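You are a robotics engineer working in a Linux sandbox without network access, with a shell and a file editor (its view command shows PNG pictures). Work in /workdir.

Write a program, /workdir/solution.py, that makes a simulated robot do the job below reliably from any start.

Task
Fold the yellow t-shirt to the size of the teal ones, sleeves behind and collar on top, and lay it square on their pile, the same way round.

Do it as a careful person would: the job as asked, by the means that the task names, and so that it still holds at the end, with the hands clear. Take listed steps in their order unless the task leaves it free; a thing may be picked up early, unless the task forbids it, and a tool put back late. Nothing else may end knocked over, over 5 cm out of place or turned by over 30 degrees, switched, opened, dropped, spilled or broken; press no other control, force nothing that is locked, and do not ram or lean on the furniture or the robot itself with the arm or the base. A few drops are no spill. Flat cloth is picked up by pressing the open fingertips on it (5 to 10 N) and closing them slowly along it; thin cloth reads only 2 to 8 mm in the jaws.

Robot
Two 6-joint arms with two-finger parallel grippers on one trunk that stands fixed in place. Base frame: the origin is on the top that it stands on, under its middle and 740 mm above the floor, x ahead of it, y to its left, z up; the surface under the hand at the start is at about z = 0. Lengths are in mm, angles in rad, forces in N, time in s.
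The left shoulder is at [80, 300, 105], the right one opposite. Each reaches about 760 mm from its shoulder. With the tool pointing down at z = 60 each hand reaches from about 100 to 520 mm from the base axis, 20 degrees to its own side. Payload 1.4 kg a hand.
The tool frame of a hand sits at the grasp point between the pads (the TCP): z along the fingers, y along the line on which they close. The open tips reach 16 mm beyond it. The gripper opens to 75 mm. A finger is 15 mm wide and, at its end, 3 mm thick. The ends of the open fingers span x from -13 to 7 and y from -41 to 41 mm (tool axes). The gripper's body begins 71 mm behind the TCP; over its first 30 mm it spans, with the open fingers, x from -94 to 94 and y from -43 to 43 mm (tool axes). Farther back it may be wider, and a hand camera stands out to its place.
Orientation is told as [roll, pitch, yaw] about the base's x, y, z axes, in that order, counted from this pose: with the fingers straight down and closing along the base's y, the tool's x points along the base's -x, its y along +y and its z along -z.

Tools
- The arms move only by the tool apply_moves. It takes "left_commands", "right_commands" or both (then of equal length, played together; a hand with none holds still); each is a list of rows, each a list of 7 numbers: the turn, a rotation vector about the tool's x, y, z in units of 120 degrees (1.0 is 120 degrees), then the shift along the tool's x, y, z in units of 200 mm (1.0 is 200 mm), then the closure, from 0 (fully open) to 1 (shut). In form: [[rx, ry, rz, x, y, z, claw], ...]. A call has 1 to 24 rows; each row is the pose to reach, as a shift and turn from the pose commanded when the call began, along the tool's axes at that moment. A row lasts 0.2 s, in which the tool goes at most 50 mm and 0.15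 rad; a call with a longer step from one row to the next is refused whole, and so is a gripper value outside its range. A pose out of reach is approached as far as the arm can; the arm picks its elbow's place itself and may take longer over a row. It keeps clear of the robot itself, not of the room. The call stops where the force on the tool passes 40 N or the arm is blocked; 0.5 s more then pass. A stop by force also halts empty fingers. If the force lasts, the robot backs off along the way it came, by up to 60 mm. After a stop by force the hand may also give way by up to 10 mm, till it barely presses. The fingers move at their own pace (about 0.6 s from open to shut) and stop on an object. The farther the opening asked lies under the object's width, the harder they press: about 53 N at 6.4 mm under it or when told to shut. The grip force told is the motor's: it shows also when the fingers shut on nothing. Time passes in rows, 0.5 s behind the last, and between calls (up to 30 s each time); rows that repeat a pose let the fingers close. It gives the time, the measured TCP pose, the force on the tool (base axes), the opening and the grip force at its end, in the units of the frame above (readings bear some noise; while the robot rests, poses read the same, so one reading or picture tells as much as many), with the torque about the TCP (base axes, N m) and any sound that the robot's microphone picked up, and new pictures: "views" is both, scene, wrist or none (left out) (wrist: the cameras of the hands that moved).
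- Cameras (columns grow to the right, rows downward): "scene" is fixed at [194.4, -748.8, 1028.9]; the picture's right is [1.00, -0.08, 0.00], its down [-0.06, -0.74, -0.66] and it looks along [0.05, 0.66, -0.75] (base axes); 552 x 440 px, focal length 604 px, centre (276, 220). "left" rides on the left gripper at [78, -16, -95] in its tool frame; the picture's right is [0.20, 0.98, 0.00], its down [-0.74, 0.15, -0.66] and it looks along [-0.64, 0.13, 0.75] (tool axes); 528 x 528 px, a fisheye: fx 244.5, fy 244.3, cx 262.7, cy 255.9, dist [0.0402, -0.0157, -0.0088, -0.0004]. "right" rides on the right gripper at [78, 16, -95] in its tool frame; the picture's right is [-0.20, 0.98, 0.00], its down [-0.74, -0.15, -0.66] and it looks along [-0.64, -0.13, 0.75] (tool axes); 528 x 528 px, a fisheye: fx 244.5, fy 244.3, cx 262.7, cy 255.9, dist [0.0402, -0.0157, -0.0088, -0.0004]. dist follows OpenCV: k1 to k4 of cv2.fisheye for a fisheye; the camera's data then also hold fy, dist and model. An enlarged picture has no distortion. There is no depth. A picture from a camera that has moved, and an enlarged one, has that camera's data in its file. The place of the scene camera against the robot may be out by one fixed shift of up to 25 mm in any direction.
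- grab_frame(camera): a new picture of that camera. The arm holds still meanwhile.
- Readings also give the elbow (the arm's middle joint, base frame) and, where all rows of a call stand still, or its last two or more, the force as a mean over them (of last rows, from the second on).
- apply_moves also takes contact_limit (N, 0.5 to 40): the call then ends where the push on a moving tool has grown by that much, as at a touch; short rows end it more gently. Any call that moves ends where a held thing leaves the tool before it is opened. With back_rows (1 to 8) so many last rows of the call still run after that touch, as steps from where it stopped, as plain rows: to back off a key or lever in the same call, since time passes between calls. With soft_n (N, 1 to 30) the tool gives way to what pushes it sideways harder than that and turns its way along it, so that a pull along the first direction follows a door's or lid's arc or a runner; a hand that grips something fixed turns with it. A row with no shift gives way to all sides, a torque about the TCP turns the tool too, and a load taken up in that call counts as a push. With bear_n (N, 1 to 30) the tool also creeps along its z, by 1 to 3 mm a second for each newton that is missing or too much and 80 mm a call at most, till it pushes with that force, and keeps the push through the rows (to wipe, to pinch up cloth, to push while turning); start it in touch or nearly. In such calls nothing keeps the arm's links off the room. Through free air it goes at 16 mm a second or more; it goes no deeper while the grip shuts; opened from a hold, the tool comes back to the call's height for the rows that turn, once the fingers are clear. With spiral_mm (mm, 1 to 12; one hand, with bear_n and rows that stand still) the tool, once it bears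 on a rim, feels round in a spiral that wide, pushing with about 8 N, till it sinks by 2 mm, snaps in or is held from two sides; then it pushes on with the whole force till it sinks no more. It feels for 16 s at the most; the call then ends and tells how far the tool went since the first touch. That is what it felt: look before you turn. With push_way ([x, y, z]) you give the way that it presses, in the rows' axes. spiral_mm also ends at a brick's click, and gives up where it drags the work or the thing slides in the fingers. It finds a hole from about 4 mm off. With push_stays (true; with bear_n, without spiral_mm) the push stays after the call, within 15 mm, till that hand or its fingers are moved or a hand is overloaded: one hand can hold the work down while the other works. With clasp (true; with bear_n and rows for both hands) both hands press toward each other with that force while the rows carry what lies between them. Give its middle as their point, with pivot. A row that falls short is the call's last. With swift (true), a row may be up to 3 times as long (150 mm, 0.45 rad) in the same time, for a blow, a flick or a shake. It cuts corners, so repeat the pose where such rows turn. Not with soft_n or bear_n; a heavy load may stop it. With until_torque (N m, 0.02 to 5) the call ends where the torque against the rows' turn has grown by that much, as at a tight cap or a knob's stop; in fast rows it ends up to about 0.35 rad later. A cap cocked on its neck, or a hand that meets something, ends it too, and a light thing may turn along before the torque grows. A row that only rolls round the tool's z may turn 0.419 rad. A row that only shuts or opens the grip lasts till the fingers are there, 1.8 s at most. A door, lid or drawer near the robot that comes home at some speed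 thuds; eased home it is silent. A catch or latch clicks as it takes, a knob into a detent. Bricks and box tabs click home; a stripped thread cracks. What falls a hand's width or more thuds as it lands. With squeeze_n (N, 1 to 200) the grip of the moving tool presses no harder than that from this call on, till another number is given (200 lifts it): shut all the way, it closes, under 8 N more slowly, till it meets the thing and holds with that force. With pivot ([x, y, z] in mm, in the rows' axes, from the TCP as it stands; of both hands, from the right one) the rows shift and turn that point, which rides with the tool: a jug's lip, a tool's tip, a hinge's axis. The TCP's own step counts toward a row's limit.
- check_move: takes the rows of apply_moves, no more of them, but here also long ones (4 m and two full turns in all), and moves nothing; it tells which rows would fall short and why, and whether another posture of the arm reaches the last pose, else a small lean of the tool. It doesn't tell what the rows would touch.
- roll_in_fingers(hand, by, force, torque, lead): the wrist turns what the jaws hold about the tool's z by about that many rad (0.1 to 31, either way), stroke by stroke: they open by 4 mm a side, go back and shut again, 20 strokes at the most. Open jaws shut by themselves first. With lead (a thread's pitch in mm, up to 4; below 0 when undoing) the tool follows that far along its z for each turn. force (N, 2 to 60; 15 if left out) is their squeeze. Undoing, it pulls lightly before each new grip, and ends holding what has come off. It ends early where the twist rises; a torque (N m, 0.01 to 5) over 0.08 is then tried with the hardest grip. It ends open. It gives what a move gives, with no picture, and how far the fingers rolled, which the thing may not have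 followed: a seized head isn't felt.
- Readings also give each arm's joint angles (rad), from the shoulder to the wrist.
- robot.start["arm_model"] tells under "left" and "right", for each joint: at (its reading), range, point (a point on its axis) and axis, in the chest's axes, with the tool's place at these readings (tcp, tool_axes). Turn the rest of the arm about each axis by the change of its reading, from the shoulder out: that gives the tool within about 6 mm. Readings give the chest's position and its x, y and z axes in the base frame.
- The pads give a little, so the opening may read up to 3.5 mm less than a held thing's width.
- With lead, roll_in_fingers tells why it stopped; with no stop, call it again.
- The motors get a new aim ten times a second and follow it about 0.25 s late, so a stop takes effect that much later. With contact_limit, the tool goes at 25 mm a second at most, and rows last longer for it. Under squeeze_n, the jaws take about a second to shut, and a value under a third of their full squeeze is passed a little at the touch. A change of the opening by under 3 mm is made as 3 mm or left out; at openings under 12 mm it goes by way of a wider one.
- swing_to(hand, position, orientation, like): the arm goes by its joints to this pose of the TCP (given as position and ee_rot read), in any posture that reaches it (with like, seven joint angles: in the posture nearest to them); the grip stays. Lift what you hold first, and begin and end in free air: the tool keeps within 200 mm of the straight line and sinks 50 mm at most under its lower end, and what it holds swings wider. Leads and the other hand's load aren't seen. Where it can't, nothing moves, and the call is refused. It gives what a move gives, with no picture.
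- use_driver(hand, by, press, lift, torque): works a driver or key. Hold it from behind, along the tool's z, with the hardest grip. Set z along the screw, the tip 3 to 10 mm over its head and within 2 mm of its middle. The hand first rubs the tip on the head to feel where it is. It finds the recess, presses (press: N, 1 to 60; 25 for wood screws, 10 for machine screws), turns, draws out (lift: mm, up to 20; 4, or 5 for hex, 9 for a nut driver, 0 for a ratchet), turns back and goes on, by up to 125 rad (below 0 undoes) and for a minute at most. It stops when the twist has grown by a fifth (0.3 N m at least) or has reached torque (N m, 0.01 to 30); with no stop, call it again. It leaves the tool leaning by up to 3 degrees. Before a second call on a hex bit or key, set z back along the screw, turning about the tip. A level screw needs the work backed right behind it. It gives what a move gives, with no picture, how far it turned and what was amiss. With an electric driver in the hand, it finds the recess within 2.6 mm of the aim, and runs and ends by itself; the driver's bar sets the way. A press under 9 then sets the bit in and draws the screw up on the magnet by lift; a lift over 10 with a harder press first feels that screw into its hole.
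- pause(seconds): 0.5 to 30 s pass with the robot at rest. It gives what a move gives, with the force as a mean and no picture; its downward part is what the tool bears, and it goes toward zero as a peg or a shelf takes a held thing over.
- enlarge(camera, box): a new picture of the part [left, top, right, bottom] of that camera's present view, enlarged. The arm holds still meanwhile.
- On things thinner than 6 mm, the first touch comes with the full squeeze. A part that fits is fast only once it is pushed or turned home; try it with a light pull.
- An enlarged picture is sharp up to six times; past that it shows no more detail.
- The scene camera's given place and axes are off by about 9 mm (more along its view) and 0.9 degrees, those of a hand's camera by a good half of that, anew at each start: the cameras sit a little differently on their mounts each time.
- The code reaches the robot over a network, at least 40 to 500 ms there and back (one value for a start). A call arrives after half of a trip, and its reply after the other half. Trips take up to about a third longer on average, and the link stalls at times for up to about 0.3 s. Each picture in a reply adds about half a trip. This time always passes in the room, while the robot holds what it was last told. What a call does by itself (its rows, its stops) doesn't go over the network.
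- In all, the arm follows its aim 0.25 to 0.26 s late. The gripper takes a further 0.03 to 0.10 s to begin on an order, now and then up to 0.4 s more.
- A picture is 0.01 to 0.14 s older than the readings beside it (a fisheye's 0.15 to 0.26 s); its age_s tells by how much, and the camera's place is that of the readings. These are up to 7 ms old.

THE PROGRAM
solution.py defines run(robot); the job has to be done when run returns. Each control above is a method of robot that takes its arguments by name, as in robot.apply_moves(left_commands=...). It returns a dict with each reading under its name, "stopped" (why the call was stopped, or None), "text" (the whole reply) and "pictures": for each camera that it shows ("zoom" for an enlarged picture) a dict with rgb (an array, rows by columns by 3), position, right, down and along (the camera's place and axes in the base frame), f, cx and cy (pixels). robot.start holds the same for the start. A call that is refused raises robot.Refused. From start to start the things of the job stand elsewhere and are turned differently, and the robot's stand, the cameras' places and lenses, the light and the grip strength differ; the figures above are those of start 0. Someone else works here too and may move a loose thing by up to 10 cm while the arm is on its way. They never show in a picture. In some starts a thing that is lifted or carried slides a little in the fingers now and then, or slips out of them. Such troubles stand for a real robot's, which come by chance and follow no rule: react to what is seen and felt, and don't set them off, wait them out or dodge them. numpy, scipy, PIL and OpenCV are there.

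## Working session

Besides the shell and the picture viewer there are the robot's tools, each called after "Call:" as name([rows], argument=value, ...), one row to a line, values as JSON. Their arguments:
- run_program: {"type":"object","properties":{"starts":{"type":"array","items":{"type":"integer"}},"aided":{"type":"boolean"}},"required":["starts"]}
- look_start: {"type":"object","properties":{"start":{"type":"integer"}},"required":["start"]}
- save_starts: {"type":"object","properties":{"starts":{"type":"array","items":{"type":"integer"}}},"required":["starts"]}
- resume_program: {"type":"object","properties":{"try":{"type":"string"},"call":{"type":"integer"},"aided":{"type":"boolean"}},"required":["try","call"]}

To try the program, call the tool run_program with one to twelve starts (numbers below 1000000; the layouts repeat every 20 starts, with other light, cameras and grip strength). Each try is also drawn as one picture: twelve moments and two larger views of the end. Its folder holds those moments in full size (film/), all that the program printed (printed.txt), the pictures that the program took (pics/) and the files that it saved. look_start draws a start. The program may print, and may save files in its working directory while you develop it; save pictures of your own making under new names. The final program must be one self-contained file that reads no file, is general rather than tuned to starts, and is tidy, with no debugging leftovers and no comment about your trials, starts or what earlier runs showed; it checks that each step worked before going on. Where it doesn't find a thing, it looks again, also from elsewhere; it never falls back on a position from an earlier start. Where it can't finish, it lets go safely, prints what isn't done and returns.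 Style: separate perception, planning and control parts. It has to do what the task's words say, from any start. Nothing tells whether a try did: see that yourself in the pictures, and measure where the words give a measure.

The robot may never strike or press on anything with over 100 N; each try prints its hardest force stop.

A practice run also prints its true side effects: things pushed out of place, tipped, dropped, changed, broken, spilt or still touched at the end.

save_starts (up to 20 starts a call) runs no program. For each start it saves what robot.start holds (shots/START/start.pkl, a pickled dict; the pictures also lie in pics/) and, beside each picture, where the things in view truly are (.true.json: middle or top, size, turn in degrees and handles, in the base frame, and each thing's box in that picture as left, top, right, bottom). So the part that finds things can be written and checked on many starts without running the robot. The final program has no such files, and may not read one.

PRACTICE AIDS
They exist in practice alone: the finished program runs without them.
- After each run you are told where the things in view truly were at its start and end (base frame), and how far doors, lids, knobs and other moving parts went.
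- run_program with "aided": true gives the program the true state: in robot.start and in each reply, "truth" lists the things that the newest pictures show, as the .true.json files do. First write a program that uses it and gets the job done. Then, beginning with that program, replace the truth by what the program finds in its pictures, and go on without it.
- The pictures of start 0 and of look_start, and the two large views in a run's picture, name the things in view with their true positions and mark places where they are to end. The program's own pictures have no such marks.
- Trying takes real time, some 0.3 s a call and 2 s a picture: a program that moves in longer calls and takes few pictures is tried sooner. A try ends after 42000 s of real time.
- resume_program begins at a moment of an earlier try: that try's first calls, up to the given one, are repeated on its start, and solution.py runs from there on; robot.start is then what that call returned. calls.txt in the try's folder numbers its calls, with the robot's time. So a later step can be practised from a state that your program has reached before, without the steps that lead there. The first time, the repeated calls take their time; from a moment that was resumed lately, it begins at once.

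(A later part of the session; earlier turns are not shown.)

```bash
cd /workdir; wc -l src/*; cat dev/mk.sh; cat /tmp/ed.py; cat src/i_job.py
```

```text
  221 src/a_geom.py
  249 src/b_calib.py
  297 src/c_percept.py
  267 src/e_motion.py
  214 src/f_plan.py
  138 src/g_control.py
  141 src/h_skills.py
  105 src/i_job.py
 1632 total
#!/bin/sh
cd /workdir; python3 dev/build.py solution.py a_geom.py b_calib.py c_percept.py e_motion.py f_plan.py g_control.py h_skills.py i_job.py "$@"
def sub(f,a,b):
    p='/workdir/src/'+f; t=open(p).read(); assert t.count(a)==1,(t.count(a),a); open(p,'w').write(t.replace(a,b))
def between(f,a,b,new):
    p='/workdir/src/'+f; t=open(p).read(); i=t.index(a); j=t.index(b,i) if b else len(t); open(p,'w').write(t[:i]+new+t[j:])


# --------------------------------------------------------------------------------------
# The job
# --------------------------------------------------------------------------------------

class Job:
    """Looks, makes the move that fits what it sees, and looks again, till the shirt lies neatly on the pile."""

    ROUNDS = 24
    ROUNDS_TO_REFOLD = 9

    def __init__(self, robot):
        self.skills = Skills(robot)
        self.planner = None
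        self.changes = 0  # how often in a row the shirt seemed to have been moved
        self.misses = 0  # how often in a row a pinch has failed

    def do(self):
        """Returns the faults that the shirt on the pile still has; raises Trouble if it does not get there."""
        self.calibrate()
        planner = self.planner = Planner(self.skills.calibration.table_edge[0])
        for rounds_left in range(self.ROUNDS, -1, -1):
            try:
                top = None
                if planner.after(STACK):
                    top = TopView(self.skills.look(PILE_VIEW)[1:], PILE_TOP + PACKET_RISE)
                    faults = faults_of(top, planner.pile)
                    if not faults or rounds_left < self.ROUNDS_TO_REFOLD:
                        return faults
                    print("Folding the shirt again, as", " and ".join(faults))
                elif planner.last is None or planner.after(HALVE, UNFOLD):
                    self.find_pile()
                if rounds_left:
                    self.make_move(top if top and top.shirt else self.find_shirt())
            except Hopeless:
                raise
            except Trouble as trouble:
                print("Looking again, as", trouble)
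                self.skills.let_go()
        raise Hopeless("too many moves went wrong")

    def calibrate(self):
        for _ in range(3):
            with suppress(Trouble):
                if self.skills.calibrate() > 0.6:
                    return
        raise Hopeless("the cameras could not be calibrated")

    def find_pile(self):
        for posture in PILE_VIEW, OTHER_VIEW, SHIRT_VIEW:
            for view in reversed(self.skills.look(posture)):
                if pile := pile_of(TopView([view], PILE_TOP - 3).pile):
                    self.planner.pile = pile
                    return
        if self.planner.pile is None:
            raise Hopeless("the pile is not to be seen")

    def find_shirt(self):
        for posture in SHIRT_VIEW, PILE_VIEW, OTHER_VIEW:
            views = self.skills.look(posture)
            top = TopView(views, 3.0) if self.planner.last else TopView(views, 0.0, strict=True)
            if top.shirt:
                return top
        raise Hopeless("the shirt is not to be seen")

    def approach(self, top):
        """Goes to the start of the best move that the arms can make; returns it and its course.

        For every two pinches that have failed in a row, one more of the best moves is passed over."""
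        passed = 0
        for move in self.planner.moves(top):
            with suppress(OutOfReach):
                course = Course(self.skills.kinematics, move.stations, self.planner.pile, move.swerves)
                if passed < self.misses // 2:
                    passed += 1
                    continue
                while hands := self.skills.approach(course, move.opening):
                    course.rule_out(hands)
                return move, course
        raise Hopeless("the hands cannot take the shirt as it lies")

    def make_move(self, top):
        move, course = self.approach(top)
        skills, grip = self.skills, move.stations[0]
        now = TopView(skills.hover(course), top.z)
        if self.changes < 2 and now.change_since(top, [grip.end(hand) for hand in course.hands]) > 400:
            self.changes += 1
            raise Trouble("the shirt has been moved")
        self.changes, self.misses = 0, self.misses + 1
        skills.pinch(course, move.closing_rows)
        self.planner.last, self.misses = None, 0
        skills.carry(course)
        self.planner.last = move


def run(robot):
    job = Job(robot)
    try:
        faults = job.do()
    except Exception as trouble:  # whatever ends the job, the hands must not be left holding the shirt
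        job.skills.let_go()
        print(f"Not done: the shirt is not folded on the pile, as {trouble}.")
    else:
        print(f"Not done: the shirt is on the pile, but {' and '.join(faults)}." if faults else "Done.")
```

```bash
cd /workdir; cat src/h_skills.py
```

```text
# Joint readings from which a hand's camera looks down on its own side of the table, or across it.
OWN_SIDE_VIEWS = np.array([[-0.2, -0.25, 1.95, 1.32, 1.11, 0.83], [-0.08, -0.08, 0.71, 1.44, 1.12, 1.94]])
CROSS_VIEWS = np.array([[1.17, -0.26, 2.11, 1.24, 2.22, -1.47], [1.0, 0.19, 1.5, 0.54, 1.16, -0.72],
                        [0.98, 0.17, 1.37, 1.31, 1.28, 1.48], [0.87, 0.21, 0.65, 1.2, 1.46, 1.93]])
SHIRT_VIEW = {LEFT: np.array([-0.25, -0.08, 0.71, 1.44, 1.12, 1.94]), RIGHT: CROSS_VIEWS[-1]}
PILE_VIEW = {LEFT: SHIRT_VIEW[LEFT], RIGHT: OWN_SIDE_VIEWS[-1]}
OTHER_VIEW = {LEFT: SHIRT_VIEW[RIGHT], RIGHT: SHIRT_VIEW[LEFT]}


class Skills:
    """Looking, pinching, carrying and letting go."""

    HELD = (1.2, 15.0)  # openings of shut jaws with cloth in them
    TAUT = 24.0  # the cloth is too taut where it keeps the hands so much closer than they are told to be
    SETTLING_ROWS = 6

    def __init__(self, robot):
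        self.arms = Arms(robot)
        self.kinematics = self.arms.kinematics
        self.calibration = None

    def calibrate(self):
        """Takes the calibration's pictures and returns the share of them that agree with its solution."""
        arms, self.calibration = self.arms, Calibration(self.kinematics)
        for hand, arm in self.kinematics.items():
            self.calibration.add_fingertips(View(arms.robot.start, hand, arm))
        postures = [{hand: view for hand in HANDS} for view in OWN_SIDE_VIEWS]
        for hand, other in (HANDS, HANDS[::-1]):
            postures += [{hand: view, other: PARK} for view in CROSS_VIEWS]
        wide, others = [], []
        for posture in postures:
            arms.travel({hand: self.kinematics[hand].true_angles(q) for hand, q in posture.items()}, opening=0.0)
            arms.wait(self.SETTLING_ROWS)
            arms.send(views="wrist")
            for hand, q in posture.items():
                if q is not PARK:
                    (wide if q[2] < 1.0 else others).append(View(arms.reply, hand, self.kinematics[hand]))
        arms.fall_in_step()
        return self.calibration.solve(wide, others)

    def _go(self, goals, opening):
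        for posture in free_way(self.kinematics, self.arms.aims(), goals):
            self.arms.travel(posture, opening=opening)

    def _views(self):
        self.arms.wait(self.SETTLING_ROWS)
        self.arms.send(views="wrist")
        return [self.calibration.view(self.arms.reply, hand) for hand in HANDS]

    def look(self, posture):
        """The left and the right camera's view from this posture."""
        self._go({hand: self.kinematics[hand].true_angles(q) for hand, q in posture.items()}, 0.0)
        views = self._views()
        if not self.arms.in_step:
            self.arms.fall_in_step()
        return views

    def approach(self, course, opening):
        """Brings the open hands high over the pinch points. Returns the hands that cannot follow the course."""
        try:
            self._go({hand: hold.high for hand, hold in course.holds.items()}, opening)
            self.arms.send()
        except Trouble:
            self.look(SHIRT_VIEW)
            return HANDS
        return self.arms.rehearse(course.sketch(Arms.ROWS_PER_CALL))

    def hover(self, course):
        """Comes down to just over the pinch points, and returns the views from there."""
        self.arms.travel({hand: hold.hover for hand, hold in course.holds.items()}, pace=1.2)
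        return self._views()

    def pinch(self, course, rows):
        """Presses the open fingertips on the cloth, by aiming as far under it as the arms give, and closes them."""
        def pressing(share):
            return {hand: hold.path[0] + share * hold.give for hand, hold in course.holds.items()}

        arms = self.arms
        arms.travel({hand: 0.72 * hold.path[0] + 0.28 * hold.hover for hand, hold in course.holds.items()}, pace=0.5)
        for share, pace in (0.0, 0.16), (0.3, 0.16), (1.0, 0.35):
            arms.travel(pressing(share), pace=pace)
        arms.wait(2)
        arms.travel(pressing(0.8), pace=1, opening=0.0, least=rows)
        arms.wait(2)
        arms.send()
        arms.travel(pressing(0.0), pace=1)
        self._check_hold(course, "caught no cloth")

    def _check_hold(self, course, fault):
        for hand in course.hands:
            if not self.HELD[0] < self.arms.width(hand) < self.HELD[1]:
                raise Trouble(f"the {hand} hand {fault}")

    def carry(self, course):
        """Follows the course and lays the cloth down. Checks at each rest that it is held, and not too taut."""
        arms, last = self.arms, len(course.stations) - 1
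        try:
            for k in range(1, last):
                station = course.stations[k]
                arms.queue(course.leg(k), station.pace)
                if station.rest:
                    arms.wait(station.rest)
                    arms.send()
                    self._check_hold(course, "lost the cloth")
                    span = math.dist(*map(arms.tip, HANDS))
                    if span < station.span - self.TAUT and k < last - 1:
                        course = course.narrowed(span)
        except Trouble:
            self._break_off(course)
            raise
        arms.travel(arms.aims(), pace=1, opening=28.0)
        arms.wait(1)
        arms.queue(course.leg(last), course.stations[last].pace)
        self._rise()

    def _break_off(self, course):
        """Goes along the course to where the cloth first hangs free, and from there puts it on the table."""
        arms = self.arms
        hanging = next(k for k, station in enumerate(course.stations) if station.rest)
        with suppress(Trouble):
            arms.queue(course.way_to(hanging, arms.aims()), 0.8)
            arms.send()
        station = course.stations[hanging]
        for goal in trail_out(replace(station, span=min(station.span, 260.0)), 210.0):
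            with suppress(Trouble):
                shifts = {hand: at_height(goal.end(hand), goal.z) - arms.tip(hand) for hand in course.hands}
                arms.shift(shifts, goal.pace)
                arms.send()

    def let_go(self):
        self.arms.travel(self.arms.aims(), pace=1, opening=36.0)
        self.arms.wait(1)
        self._rise()
        with suppress(Trouble):
            self.arms.send()

    def _rise(self):
        self.arms.shift({hand: 30 * UP for hand in HANDS}, pace=0.4)
        self.arms.shift({hand: np.array([25.0, 0.0, 90.0]) for hand in HANDS}, pace=1)
```

```bash
cd /workdir; cat src/f_plan.py
```

```text
# --------------------------------------------------------------------------------------
# Planning: the moves of the fold, as stations of the bar between the hands
# --------------------------------------------------------------------------------------

DRAG, SPREAD, TURN, FLATTEN, HALVE, STACK, UNFOLD = "drag", "spread", "turn", "flatten", "halve", "stack", "unfold"
EITHER_WAY = dict.fromkeys(HANDS, either_face(0.0, 0.3, -0.3, 0.6, -0.6))
TOWARD_CORNERS = dict.fromkeys(HANDS, either_face(0.0, -0.25, 0.3, 0.6, 0.9))
TOUCH, SKIM = 2.0, 7.0  # heights of the fingertips when pinching and when letting go
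SLANT = 1.24  # the bar's heading where the flat shirt fits between the arms' feet, the pile and the table's edge


@dataclass
class Move:
    """Pinching the shirt with both hands at the first station, and laying it down at the last but one.

    The way to the last station is a stroke with opened fingers, which smooths the pinched pleats."""
    kind: str
    stations: list
    axis: np.ndarray  # the way to the collar afterwards
    swerves: dict  # for each hand that takes part
    opening: float = 36.0
    closing_rows: int = 4


def leftmost_first(points):
    return sorted(points, key=lambda point: -point[1])


def lifted(grip):
    return [grip, replace(grip, z=grip.z + 28, pace=0.5)]


def put_down(last, onward, stroke):
    return [replace(last, rest=1), replace(last, middle=last.middle + stroke * onward, pace=0.3)]


def draw_out(span, edge):
    """Hangs the shirt by its upper part and stretches it bit by bit.

    Then draws it over the table's front edge, which leaves the hem there."""
    steps = (420, 330), (420, 378), (445, 423), (470, span)
    return [*(Bar((x, 170), 360, 1.5, min(span, step), 1.0, 2) for x, step in steps),
            Bar((edge + 20, 170), 330, 1.5, span, 1.0), Bar((edge + 20, 170), 210, 1.5, span, 1.0),
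            Bar((400, 180), 100, 1.5, span, 0.7), Bar((240, 195), 35, 1.47, span, 0.7),
            *put_down(Bar(np.array([175.0, 200.0]), 12, 1.45, span - 15, 0.7), direction(math.pi), 1.0)]


def trail_out(bar, leftward):
    """Lowers the hanging shirt on the free part of the table, clear of the front edge."""
    way = (400, bar.z), (400, 170), (260, 55)
    return [replace(bar, middle=np.array([x, leftward]), z=z, pace=0.8, rest=0) for x, z in way]


def drag(point, hand):
    """Brings the shirt into the reach of both hands with one of them."""
    grip = Bar(point, TOUCH, heading(point - (60, 300 if hand == LEFT else -300)), 0.0)
    *way, last = trail_out(Bar(point, 300, 0.0 if hand == LEFT else 1.0, 0.0), 160.0)
    stations = [*lifted(grip), replace(grip, middle=(point + way[0].middle) / 2, z=250, rest=1), *way,
                *put_down(last, direction(math.pi), 1.0)]
    return Move(DRAG, stations, direction(math.pi), {hand: EITHER_WAY[hand]})


def spread(points, edge):
    """Spreads the shirt by two far corners; on a loose heap these are the cuffs."""
    grip = Bar.between(dict(zip(HANDS, points)), TOUCH)
    aloft = Bar(grip.middle + (40, 0), 200, 0.8 * grip.heading + 0.3, max(grip.span, 280), 1.0)
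    return Move(SPREAD, [*lifted(grip), aloft, *draw_out(2 * SLEEVE_REACH + 21, edge)], direction(math.pi), EITHER_WAY)


def unfold(top, axis, edge):
    """Takes a badly folded shirt off the pile by its shoulders, as found from the print, or else by its middle."""
    chest = top.print_middle(axis) + (PRINT_DROP - 55) * axis if top.face_up else top.shirt.points.mean(0)
    left, right = (min(top.shirt.exit(chest, s * across(axis)) - 18, 115.0) for s in (1, -1))
    middle = chest + (left - right) / 2 * across(axis)
    grip = Bar(middle, PILE_TOP + 9, heading(-across(axis)), max(left + right, 120.0))
    aloft = Bar((chest + (400, 140)) / 2, 330, grip.heading, grip.span, 0.8)
    stations = [*lifted(grip), replace(grip, z=250.0), aloft, *draw_out(grip.span + 15, edge)]
    return Move(UNFOLD, stations, direction(math.pi), EITHER_WAY)


def hem_grip(outline, hem, left_first, edge):
    """Pinch points at the hem's corners; left_first gives the left hand the corner to the left of the axis."""
    points = {}
    for hand, side in zip(HANDS, (1, -1) if left_first else (-1, 1)):
        choices = [hem.at(16 + more / 2, side * (hem.width / 2 - 15 - more)) for more in range(0, 40, 2)]
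        points[hand] = next((p for p in choices if outline.depth(p) > 9 and p[0] < edge - 15), choices[-1])
    grip = Bar.between(points, TOUCH)
    return replace(grip, heading=1.5 + wrap(grip.heading - 1.5))


def turn(grip):
    """Lays the hem down a quarter turn round, where the hands can take each other's corner."""
    span, high, final, tilts = grip.span, np.array([360.0, 235.0]), -0.28, (0.0, -0.6)
    last = Bar(np.array([330.0, 20.0]), SKIM + 3, final, span, 0.7, tilts=tilts)
    stations = [*lifted(grip), Bar((high + grip.middle) / 2, 230, grip.heading - 0.2, span, 1.0),
                Bar(high, 450, 0.7, span, 1.0, 2), Bar(high - 10, 290, 0.45, span, 1.0),
                Bar((338, 120), 120, 0.05, span, 0.8, tilts=tilts), *put_down(last, -across(direction(final)), 20.0)]
    return Move(TURN, stations, across(direction(final)), TOWARD_CORNERS)


def flatten(grip, edge):
    """Hangs the shirt by its hem and draws it over the table's front edge till it lies flat, collar away."""
    span, axis = grip.span + 6, direction(SLANT - math.pi / 2)
    stations = [*lifted(grip), Bar((grip.middle + (400, 140)) / 2, 230, (grip.heading + 1.5) / 2, span, 1.0),
                Bar((440, 140), 470, 1.5, span, 1.0), Bar((edge + 35, 140), 440, 1.5, span, 1.0, 2),
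                Bar((edge + 35, 140), 250, 1.5, span, 1.0), Bar((400, 165), 130, 1.38, span, 0.8),
                Bar((260, 210), 50, SLANT, span, 0.7),
                *put_down(Bar(np.array([166.0, 240.0]), SKIM, SLANT, grip.span, 0.6), -axis, 20.0)]
    return Move(FLATTEN, stations, axis, TOWARD_CORNERS, closing_rows=6)


def halve(shirt, waist, edge):
    """Lifts the shirt at the waist, so that the hem's half falls behind, and draws both halves flat, collar up."""
    side, axis = shirt.width / 2 - 8, direction(SLANT - math.pi / 2)
    grip = Bar.between({LEFT: shirt.at(waist, side), RIGHT: shirt.at(waist, -side)}, TOUCH)
    span = grip.span + 4
    stations = [*lifted(grip), replace(grip, middle=grip.middle + (50, 0), z=200, span=span),
                Bar((edge + 40, 150), 250, 1.55, span, 0.8, 2), Bar((edge + 40, 150), 130, 1.55, span, 0.7),
                Bar((400, 180), 60, 1.33, span, 0.7), Bar((310, 200), 30, SLANT, span, 0.6),
                *put_down(Bar(np.array([245.0, 217.0]), SKIM + 2, SLANT, grip.span, 0.6), -axis, 30.0)]
    return Move(HALVE, stations, axis, EITHER_WAY)


def stack(half, pile):
    """Hangs the halved shirt from its right side's fold line, so that this side and its sleeve fall behind.

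    Then lays the left side on the pile going one way, and the middle over it coming back.
    The left hand holds the fold; the right one has a finger on each half, where the hem shows beside the shoulder."""
    width = pile.width + 5
    ends = 8.0, min(half.hem - 10, half.length - 28)
    grip = Bar.between({LEFT: half.at(ends[0], -width / 2), RIGHT: half.at(ends[1], -width / 2 - 7)}, TOUCH + 2)
    grip.heading, grip.tilts = grip.heading % (2 * math.pi), (0.0, 0.07)
    span, along = grip.span - 1, (pile.length - max(half.hem, half.length)) / 2 + np.mean(ends) + 7
    hang, far, near = width / 2 + SLEEVE_REACH + 2, width / 2 + 8, 10.5 - width / 2

    def over(leftward, height, pace, rest=0, tilts=(0.0, 0.0), skew=0.0):
        return Bar(pile.at(along, leftward), PILE_TOP + height, heading(-pile.axis) + skew, span, pace, rest, tilts)

    stations = [*lifted(grip), Bar(grip.middle + (30, 20), 170, grip.heading - 0.2, span),
                Bar((330, 110), hang + 10, 1.9, span, 1.0, 1), Bar((330, 40), hang + PILE_TOP, 0.8, span, 1.0),
                over(far - (hang - width) - 50, hang, 0.8, 3), over(far, width, 0.5, 1),
                over((far + near) / 2, width / 2 + 5, 0.5, 0, (0.15, 0.075), 0.035),
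                over(near, SKIM + 8, 0.5, 1, (0.3, 0.15), 0.07), over(near - 45, SKIM + 13, 0.3, 0, (0.3, -0.1), 0.07)]
    swerves = {LEFT: either_face(0.0, 0.3, -0.3), RIGHT: either_face(0.0, -0.2)}
    return Move(STACK, stations, pile.axis, swerves, opening=48.0, closing_rows=6)


class Planner:
    """Offers the moves that fit what is seen and what was done last."""

    HEM_SHOWING = (-12.0, 18.0)  # by how much the hem of an evenly halved shirt may pass its collar

    def __init__(self, edge):
        self.edge = edge  # x of the table's front edge
        self.pile = None
        self.last = None  # the move that left the shirt as it lies, if that is known
        self.waist = SHIRT_LENGTH / 2 + 1  # how far from the hem the shirt is pinched to halve it

    def after(self, *kinds):
        return self.last is not None and self.last.kind in kinds

    def moves(self, top):
        """Yields the moves, those that get furthest first."""
        yield from self._folding_moves(top)
        if self.after(STACK):
            yield unfold(top, self.last.axis, self.edge)
        elif self.after(HALVE, UNFOLD) or (self.after(FLATTEN) and top.face_up):
            yield from self._sleeve_moves(top.shirt)
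        elif top.shirt.area > (0.75 if self.after(FLATTEN) else 0.4) * SHIRT_AREA:
            yield from self._hem_moves(top.shirt, top.face_up)
        yield from self._corner_moves(top.shirt)
        for tip, inward in sorted(top.shirt.extremes(), key=lambda extreme: extreme[0][0]):
            yield from (drag(tip + 20 * inward, hand) for hand in HANDS if tip[0] < self.edge)

    def _folding_moves(self, top):
        """Yields the next fold if the shirt lies well for it. After uneven halves the waist is set right."""
        if self.after(FLATTEN) and (flat := flat_of(top, self.last.axis)):
            yield halve(flat, self.waist, self.edge)
        if self.after(HALVE) and (half := half_of(top, self.last.axis)):
            if self.HEM_SHOWING[0] < half.hem - half.length < self.HEM_SHOWING[1]:
                yield stack(half, self.pile)
            else:
                self.waist -= (half.hem - half.length - np.mean(self.HEM_SHOWING)) / 3

    def _hem_moves(self, outline, face_up):
        """Yields the moves that take the shirt by its hem, if that shows."""
        expected = self.last and hem_of(outline, self.last.axis)
        others = [hem for slack in (30.0, 50.0) for hem in hems_of(outline, slack) if hem.foot[0] < self.edge - 8]
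        if hem := expected or next(iter(others), None):
            face_up = face_up or (self.after(TURN) and hem.axis @ self.last.axis > 0.8)
            grip, crossed = (hem_grip(outline, hem, left_first, self.edge) for left_first in (face_up, not face_up))
            if abs(grip.heading - 1.5) < 2.1:
                yield flatten(grip, self.edge)
            if abs(crossed.heading - 1.5) < 2.1:
                yield turn(crossed)

    def _sleeve_moves(self, outline):
        """Yields moves that take the shirt by what sticks out furthest to either side of its upper part."""
        axis, points = self.last.axis, outline.points
        usable = (points[:, 0] < self.edge - 10) & (points @ axis > (points @ axis).max() - 0.45 * SHIRT_LENGTH)
        tips = [points[np.argmax(points @ (0.15 * axis + side * across(axis)) + 1e3 * usable)] for side in (1, -1)]
        for inset in 16.0, 35.0:
            yield spread(leftmost_first(tip + inset * outline.inward(tip) for tip in tips), self.edge)

    def _corner_moves(self, outline):
        """Yields moves that take the shirt by two far corners, but not by the two that it has just been spread by."""
        released = [self.last.stations[-2].end(hand) for hand in HANDS] if self.after(SPREAD) else None
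        for tips in outline.corners(), outline.extremes():
            points = leftmost_first(tip + 16 * inward for tip, inward in tips if tip[0] < self.edge - 10)
            for pair in sorted(itertools.combinations(points, 2), key=lambda pair: -math.dist(*pair))[:5]:
                if released is None or max(map(math.dist, pair, released)) > 90:
                    yield spread(pair, self.edge)
```

```bash
cd /workdir; cat src/e_motion.py src/g_control.py
```

```text
# --------------------------------------------------------------------------------------
# Planning: arm paths
# --------------------------------------------------------------------------------------

ROLL_LIMIT = 1.95
HOVER = 45.0
PINCH_FORCE = 8.0
WRIST_LENGTH = 170.0
SAFE_GAP = 28.0
GUARD_GAP = 20.0  # the like for the arms as they are read, which is what the robot's own guard goes by
FINGER_ROOM = 28.0  # from a pinch on the table to the pile
PARK = np.array([-0.6, -0.3, 1.3, 1.4, 1.57, 0.0])

# An arm's hull as rods: link (upper arm, forearm, wrist, tool), both ends in that link's axes, radius.
HULL = np.array([[0, -5, 0, -5, -5, 0, 260, 50], [1, -75, 45, 5, -60, 0, 250, 50], [1, 0, 0, 0, -40, 0, 80, 78],
                 [2, 20, -5, 0, 75, 0, -55, 30], [2, 75, 5, -80, -10, 5, -60, 30],
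                 [3, -35, -25, -140, -95, 0, -110, 6], [3, -100, 25, -60, 85, -35, -110, 5],
                 [3, 95, -5, -105, 55, -10, -160, 4], [3, -10, 10, 20, -60, -5, -100, 5],
                 [3, -90, -45, -65, -15, 55, -65, 7], [3, -15, -50, -70, 0, -20, 16, 5],
                 [3, 5, 40, -60, -5, 30, 16, 4]])
BALLS = np.linspace(HULL[:, 1:4], HULL[:, 4:7], 5, axis=1).reshape(-1, 3)
BALL_LINKS, BALL_RADII = np.repeat(HULL[:, 0], 5), np.repeat(HULL[:, 7], 5)
BALL_BODY = (BALL_LINKS == 2) | (BALL_LINKS == 3) & (BALLS[:, 2] < -50)


def hull(arm, q):
    """Centres of the balls that cover an arm in this posture."""
    shoulder, elbow, knuckle, _, tcp, tool = arm.chain(q)
    turn = about(2, -arm.side * q[0])
    pitches = np.cumsum(q[1:4]) - (0, 0, math.pi)
    axes = np.array([turn @ about(1, pitch) for pitch in pitches] + [tool]) * (1, arm.side, 1)
    return np.array([shoulder, elbow, knuckle, tcp])[BALL_LINKS] + np.einsum("nij,nj->ni", axes[BALL_LINKS], BALLS)


def gap_between(left, right):
    """The least gap between two arms' hulls, over any number of moments."""
    squares = (left ** 2).sum(-1)[..., None] + (right ** 2).sum(-1)[..., None, :] - 2 * left @ right.swapaxes(-1, -2)
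    return (np.sqrt(np.maximum(squares, 0)) - BALL_RADII[:, None] - BALL_RADII).min()


def gap_to_trunk(arm, balls):
    """The least gap of the wrist and hand to the trunk's pole and to the arm's own shoulder."""
    outer, radii = balls[..., BALL_LINKS > 1, :], BALL_RADII[BALL_LINKS > 1]
    pole = np.linalg.norm(outer[..., :2], axis=-1) - 35
    shoulder = np.hypot(np.linalg.norm(outer[..., :2] - arm.base, axis=-1), np.maximum(outer[..., 2] - 200, 0)) - 40
    return (np.minimum(pole, shoulder) - radii).min()


def distance_to_pile(pile, points):
    offsets = points[..., :2] - pile.at(pile.length / 2)
    beside = np.abs(offsets @ np.c_[pile.axis, across(pile.axis)]) - (pile.length / 2 + 10, pile.width / 2 + 10)
    return np.linalg.norm(np.maximum(np.concatenate([beside, points[..., 2:] - PILE_TOP], -1), 0), axis=-1)


def gap_to_pile(pile, balls):
    """The least gap of the wrist and hand, fingers aside, to the pile."""
    return (distance_to_pile(pile, balls[..., BALL_BODY, :]) - BALL_RADII[BALL_BODY]).min()


def sweep(arm, points, yaws, leans):
    """Joint path through dense points. The tool keeps the given leans, but for what reach demands on top.

    Also returns the path's cost."""
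    radial = unit(points[:, :2] - arm.base)
    extra = 0.06 * np.arange(-12, 37)
    choices = attitude(yaws[:, None], leans[:, None] + extra[:, None] * radial[:, None])
    cost = 100 * arm.reach(points[:, None], choices)[1]
    cost += 0.04 * np.abs(extra) * (1 + 20 * (points[:, 2:] < points[-1, 2] + 15))
    change = 10 * (extra[:, None] - extra) ** 2
    total, back = 1e6 * np.abs(extra), []
    for row in cost[1:]:
        options = total + change
        back.append(options.argmin(1))
        total = options.min(1) + row
    chosen = [total.argmin()]
    for step in reversed(back):
        chosen.append(step[chosen[-1]])
    smooth = np.convolve(np.pad(extra[chosen[::-1]], 1, "edge"), np.ones(3) / 3, "valid")
    path, strain = arm.reach(points, attitude(yaws, leans + smooth[:, None] * radial))
    return path, 0.02 * total.min() + 100 * max(strain.max() - 0.03, 0)


def raised(arm, q, rise):
    """The posture with the fingertips so much higher."""
    yaw, lean = yaw_and_lean(arm.forward(q)[1])
    return sweep(arm, arm.tip(q) + np.linspace(0, rise, 6)[:, None] * UP, np.full(6, yaw), np.tile(lean, (6, 1)))[0][-1]


def either_face(*swerves):
    """These swerves, and the same with the hand turned half round."""
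    return [flip + swerve for flip in (0, math.pi) for swerve in swerves]


def crowding(gap, safe):
    """The cost of a gap that is narrower than the safe one."""
    return max(safe - gap, 0) ** 2 / 100


@dataclass
class Bar:
    """The line between the two hands' fingertips, as a station on their way."""
    middle: np.ndarray
    z: float
    heading: float  # from the right hand to the left
    span: float
    pace: float = 0.8  # on the way here
    rest: int = 0  # rows to wait here
    tilts: tuple = (0.0, 0.0)  # how far each hand's fingers point to the bar's right

    @classmethod
    def between(cls, points, z, **more):
        line = points[LEFT] - points[RIGHT]
        return cls((points[LEFT] + points[RIGHT]) / 2, z, heading(line), float(np.linalg.norm(line)), **more)

    def end(self, hand):
        return np.asarray(self.middle) + direction(self.heading) * self.span / (2 if hand == LEFT else -2)


@dataclass(eq=False)
class Hold:
    """One way for a hand to pinch the cloth and carry it."""
    swerve: float
    high: np.ndarray  # the posture from which it comes down
    hover: np.ndarray
    give: np.ndarray  # the joints' deflection when it presses on the cloth
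    path: np.ndarray
    cost: float
    hulls: np.ndarray  # along the way, as the arm is
    read_hulls: np.ndarray  # and as it is read


class Course:
    """Joint paths for both hands from a pinch at the first station through all the others.

    The jaws close across the bar, or turned from that by as small a swerve as reach and the other arm allow.
    A hand that is given no swerves to choose from stays parked."""

    WORST_COST = 12.0

    def __init__(self, kinematics, stations, pile, swerves):
        self.kinematics, self.stations, self.pile = kinematics, stations, pile
        self.hands = list(swerves)
        pinches = np.array([at_height(stations[0].end(hand), stations[0].z) for hand in swerves])
        if distance_to_pile(pile, pinches[pinches[:, 2] < PILE_TOP]).min(initial=math.inf) < FINGER_ROOM:
            raise OutOfReach("the fingers would come down on the pile")
        table = np.array([[*s.middle, s.z, s.heading, s.span, *s.tilts] for s in stations])  # made dense below
        table[:, 3] = np.unwrap(table[:, 3])
        lengths = np.linalg.norm(np.diff(table, axis=0) * (1, 1, 1, 200, 0.5, 70, 70), axis=1)
        counts = np.ceil(lengths / 18 + 1e-6).astype(int)
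        self.marks = np.r_[0, np.cumsum(counts)]  # the stations' rows
        self.table = np.array([np.interp(np.arange(self.marks[-1] + 1), self.marks, column) for column in table.T]).T
        self.options = {hand: list(self._holds(hand, swerves[hand])) if hand in swerves else [self._parked(hand)]
                        for hand in HANDS}
        self._choose()

    def narrowed(self, span):
        """The course with the same pinch, on which the hands part by no more than this span."""
        narrow = [replace(station, span=min(station.span, span)) for station in self.stations[2:]]
        swerves = {hand: [self.holds[hand].swerve] for hand in self.hands}
        return Course(self.kinematics, self.stations[:2] + narrow, self.pile, swerves)

    def _choose(self):
        self.cost = math.inf
        pairs = itertools.product(*self.options.values())
        for left, right in sorted(pairs, key=lambda pair: pair[0].cost + pair[1].cost):
            cost = left.cost + right.cost
            if cost >= self.cost:
                break
            cost += max(crowding(gap_between(left.hulls, right.hulls), SAFE_GAP + 10),
                        crowding(gap_between(left.read_hulls, right.read_hulls), GUARD_GAP + 10))
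            if cost < self.cost:
                self.cost, self.holds = cost, {LEFT: left, RIGHT: right}
        if self.cost > self.WORST_COST:
            raise OutOfReach("the hands cannot take the cloth that way")
        self.paths = {hand: hold.path for hand, hold in self.holds.items()}

    def rule_out(self, hands):
        """Chooses anew, without the ways in which these hands were to pinch."""
        for hand in hands:
            self.options[hand] = [hold for hold in self.options[hand] if hold.hover is not self.holds[hand].hover]
        self._choose()

    def _parked(self, hand):
        hulls = hull(self.kinematics[hand], PARK)
        return Hold(0.0, PARK, PARK, np.zeros(6), np.tile(PARK, (len(self.table), 1)), 0.0, hulls, hulls)

    def _holds(self, hand, swerves):
        """Yields this hand's holds for each swerve, each inward slant of its fingers and each twist while aloft."""
        arm, table = self.kinematics[hand], self.table
        along = direction(table[:, 3]).T
        inward, tilts = along * (-1 if hand == LEFT else 1), -across(along) * table[:, 5 + HANDS.index(hand), None]
        points = np.c_[table[:, :2] - inward * table[:, 4:5] / 2, table[:, 2]]
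        settled = np.clip(np.arange(len(points)) / 8, 0, 1)[:, None]
        aloft = np.interp(np.arange(len(points)), (self.marks[1], len(points) / 2), (0, 1))
        for swerve, slant in itertools.product(swerves, (0.0, 0.3, 0.6)):
            yaw = table[0, 3] + (swerve if hand == LEFT else -swerve)
            leans = np.linspace(-0.75, 0.75, 31)[:, None] * direction(yaw)
            axes = attitude(yaw, leans + tilts[0])
            hovers, strain = arm.reach(points[0] + HOVER * UP, axes)
            touches, more_strain = arm.reach(points[0], axes)
            k = np.argmin(100 * (strain + more_strain) + np.linalg.norm(leans - slant * inward[0], axis=1))
            if strain[k] + more_strain[k] > 0.02:
                continue
            awkwardness = wrap(2 * swerve) ** 2 / 2 + 1.5 * (leans[k] ** 2).sum() + 0.3 * slant
            wished = (1 - settled) * leans[k] + settled * slant * inward + tilts
            azimuth = arm.azimuth(points[:, :2] - 0.5 * WRIST_LENGTH * wished)
            roll = wrap(yaw - azimuth[0]) + table[:, 3] - table[0, 3] - (azimuth - azimuth[0])
            limit = ROLL_LIMIT + (1 - settled[:, 0]) * max(abs(roll[0]) - ROLL_LIMIT, 0)
            hover, give = hovers[k], arm.give(touches[k], -PINCH_FORCE * UP)
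            high = raised(arm, hover, 2 * HOVER)
            for twist in 0.0, 0.5, -0.5:
                held = np.clip(roll + twist * aloft, -limit, limit)
                path, cost = sweep(arm, points, azimuth + held, wished)
                cost += awkwardness + 2 * (roll - held)[-1] ** 2
                if cost < self.WORST_COST:
                    postures = [high, (high + hover) / 2, hover, *path[::3], path[-1]]
                    hulls = np.array([hull(arm, q) for q in postures])
                    read = np.array([hull(arm.nominal, arm.aim_for(q)) for q in (path[0] + give, *postures)])
                    cost += max(crowding(gap_to_trunk(arm, hulls), SAFE_GAP),
                                crowding(gap_to_trunk(arm, read), GUARD_GAP))
                    cost += crowding(gap_to_pile(self.pile, hulls), SAFE_GAP)
                    yield Hold(swerve, high, hover, give, path, cost, hulls, read)

    def sketch(self, count):
        """So many postures for each hand that stand for the whole course: coming down, pressing and carrying."""
        fill = np.linspace(0, self.marks[-1], count - 2 - len(self.marks)).round().astype(int)
        places = np.union1d(self.marks, fill)[1:]
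        return {hand: [(hold.high + hold.hover) / 2, hold.hover, hold.path[0] + hold.give, *hold.path[places]]
                for hand, hold in self.holds.items()}

    def leg(self, k):
        """The paths from station k - 1 to station k."""
        return {hand: path[self.marks[k - 1] + 1:self.marks[k] + 1] for hand, path in self.paths.items()}

    def way_to(self, k, postures):
        """The paths, forward or back, from the place nearest to these postures to station k."""
        here = np.argmin(sum(np.abs(self.paths[hand] - postures[hand]).sum(1) for hand in HANDS))
        places = np.linspace(here, self.marks[k], abs(here - self.marks[k]) + 1).round().astype(int)
        return {hand: path[places] for hand, path in self.paths.items()}


def free_way(kinematics, starts, goals):
    """Postures to pass, along straight lines in joint space, so that the arms keep clear and the hands stay high."""
    def margin(way):
        hulls, lowest = {}, math.inf
        for hand, arm in kinematics.items():
            stops = [posture[hand] for posture in (starts, *way)]
            path = np.vstack([np.linspace(a, b, 12) for a, b in zip(stops, stops[1:])])
            hulls[hand] = np.array([hull(arm, q) for q in path])
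            heights = hulls[hand][:, BALL_LINKS == 3, 2].min(1)
            lowest = min(lowest, heights.min() - min(heights[0], heights[-1], 90) + SAFE_GAP + 10,
                         gap_to_trunk(arm, hulls[hand]) + 10)
        return min(lowest, gap_between(hulls[LEFT], hulls[RIGHT]))

    ways = [[goals]]
    for first, second in (HANDS, HANDS[::-1]):
        ways.append([{first: goals[first], second: starts[second]}, goals])
    for first, second in (HANDS, HANDS[::-1]):
        ways.append([{first: starts[first], second: PARK}, {first: goals[first], second: PARK}, goals])
    margins = []
    for way in ways:
        margins.append(margin(way))
        if margins[-1] > SAFE_GAP - 5:
            break
    return ways[int(np.argmax(margins))]


# --------------------------------------------------------------------------------------
# Control
# --------------------------------------------------------------------------------------

class Arms:
    """Plays joint paths on the two arms. Paths are queued as rows and sent together."""

    ROW_STEP, ROW_TURN, ROWS_PER_CALL = 47.0, 0.14, 24

    def __init__(self, robot):
        self.robot, self.reply = robot, robot.start
        chest = np.array(robot.start["chest position"])
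        self.kinematics = {hand: Kinematics(robot.start["arm_model"][hand], chest) for hand in HANDS}
        self.sent = {hand: self.readings(hand) for hand in HANDS}
        self.rows = {hand: [np.r_[self.sent[hand], FULL_OPENING]] for hand in HANDS}  # readings to reach, opening
        self.swift = False
        self.in_step = False  # whether self.sent is exactly what the robot was last told

    def readings(self, hand):
        return np.array(self.reply[hand + "_joint angles"])[JOINTS]

    def tip(self, hand):
        """Where the fingertips are."""
        arm = self.kinematics[hand]
        return arm.tip(arm.true_angles(self.readings(hand)))

    def width(self, hand):
        return self.reply[hand + "_gripper_width"]

    def aims(self):
        """The joint angles at the end of what is queued."""
        return {hand: arm.true_angles(self.rows[hand][-1][:6]) for hand, arm in self.kinematics.items()}

    def queue(self, paths, pace=1.0, opening=None, least=1):
        """Adds rows along dense joint paths of equal length; pace 1 is the fastest plain move."""
        paths = {hand: np.array([self.rows[hand][-1][:6], *map(self.kinematics[hand].aim_for, path)])
                 for hand, path in paths.items()}
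        effort = 1e-6
        for hand, path in paths.items():
            places, axes = map(np.array, zip(*map(self.kinematics[hand].nominal.forward, path)))
            turns = Rotation.from_matrix(axes[:-1].transpose(0, 2, 1) @ axes[1:]).magnitude()
            steps = np.linalg.norm(np.diff(places, axis=0), axis=1)
            effort = np.maximum(effort, np.maximum(steps / (self.ROW_STEP * pace),
                                                   turns / (self.ROW_TURN * max(pace, 1))))
        effort = np.r_[0, np.cumsum(effort)]
        share = np.linspace(0, 1, max(math.ceil(effort[-1]), least) + 1)[1:]
        for hand in HANDS:
            last = self.rows[hand][-1]
            rows = np.tile(last, (len(share), 1))
            if hand in paths:
                rows[:, :6] = np.array([np.interp(share * effort[-1], effort, joint) for joint in paths[hand].T]).T
                if opening is not None:
                    rows[:, 6] += share * (opening - last[6])
            self.rows[hand] += list(rows)
        self.swift |= pace > 1

    def wait(self, rows):
        for hand in HANDS:
            self.rows[hand] += self.rows[hand][-1:] * rows

    def travel(self, goals, pace=2.4, opening=None, least=1):
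        """Goes to postures along straight lines in joint space."""
        aims = self.aims()
        self.queue({hand: np.linspace(aims[hand], q, 17)[1:] for hand, q in goals.items()}, pace, opening, least)

    def shift(self, shifts, pace=0.5, opening=None, least=1):
        """Shifts the fingertips a short way; the tools lean outward where reach demands it."""
        paths = {}
        for hand, q in self.aims().items():
            if hand in shifts:
                arm = self.kinematics[hand]
                yaw, lean = yaw_and_lean(arm.forward(q)[1])
                points = arm.tip(q) + np.linspace(0, 1, 9)[:, None] * shifts[hand]
                azimuth = arm.azimuth(points)
                roll = wrap(yaw - azimuth[0])
                yaws = azimuth + np.clip(roll + azimuth[0] - azimuth, min(roll, -ROLL_LIMIT), max(roll, ROLL_LIMIT))
                paths[hand] = sweep(arm, points, yaws, np.tile(lean, (9, 1)))[0][1:]
        self.queue(paths, pace, opening, least)

    def send(self, views=None):
        """Plays what is queued; raises Trouble where that is cut short."""
        queued, self.rows = self.rows, {hand: rows[-1:] for hand, rows in self.rows.items()}
        swift, self.swift = self.swift, False
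        count = len(queued[LEFT]) - 1
        for part in np.array_split(np.arange(1, count + 1), math.ceil(count / self.ROWS_PER_CALL)):
            call = {hand + "_commands": [self._command(hand, queued[hand][k]) for k in part] for hand in HANDS}
            if views and part[-1] == count:
                call["views"] = views
            try:
                self.reply = self.robot.apply_moves(swift=swift, **call)
            except self.robot.Refused as refusal:
                self._lose_step(f"a move was refused: {refusal}")
            self.sent = {hand: queued[hand][part[-1]][:6] for hand in HANDS}
            if self.reply["stopped"]:
                self._lose_step(self.reply["stopped"])
            if "out of reach" in self.reply["text"]:
                self._lose_step("a hand fell short of its aim")

    def rehearse(self, paths):
        """The hands that the robot says would fall short on these paths. Nothing moves."""
        call = {}
        for hand, path in paths.items():
            opening = self.rows[hand][-1][6]
            rows = np.array([self._command(hand, np.r_[self.kinematics[hand].aim_for(q), opening]) for q in path])
            for before, turn in zip(rows[:, :3], rows[1:, :3]):  # a turn past a half goes on the same way round
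                turn[:] = min(turn, turn - 3 * unit(turn), key=lambda choice: math.dist(choice, before))
            call[hand + "_commands"] = rows.tolist()
        try:
            text = self.robot.check_move(**call)["text"]
        except self.robot.Refused:
            return []
        return [hand for hand in HANDS if f"{hand} hand would fall short" in text]

    def _lose_step(self, why):
        """Drops the rest of the path, so that the next one starts from where the arms are."""
        self.in_step = False
        for hand in HANDS:
            self.sent[hand] = self.readings(hand)
            self.rows[hand] = [np.r_[self.sent[hand], self.width(hand) if self.width(hand) > 15 else 0.0]]
        raise Trouble(why)

    def _command(self, hand, row):
        (place, axes), (goal, goal_axes) = map(self.kinematics[hand].nominal.forward, (self.sent[hand], row[:6]))
        turn = Rotation.from_matrix(axes.T @ goal_axes).as_rotvec() / math.radians(120)
        closure = float(np.clip(1 - row[6] / FULL_OPENING, 0, 1))
        return [*turn.tolist(), *(axes.T @ (goal - place) / 200).tolist(), closure]

    def fall_in_step(self):
        """Repeats the present aim as an absolute command, so that later relative ones start from a known pose."""
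        for hand in HANDS:
            place, axes = self.kinematics[hand].nominal.forward(self.sent[hand])
            try:
                self.reply = self.robot.swing_to(hand=hand, position=place.tolist(), orientation=to_rpy(axes).tolist())
            except self.robot.Refused:
                return
        self.in_step = True
```

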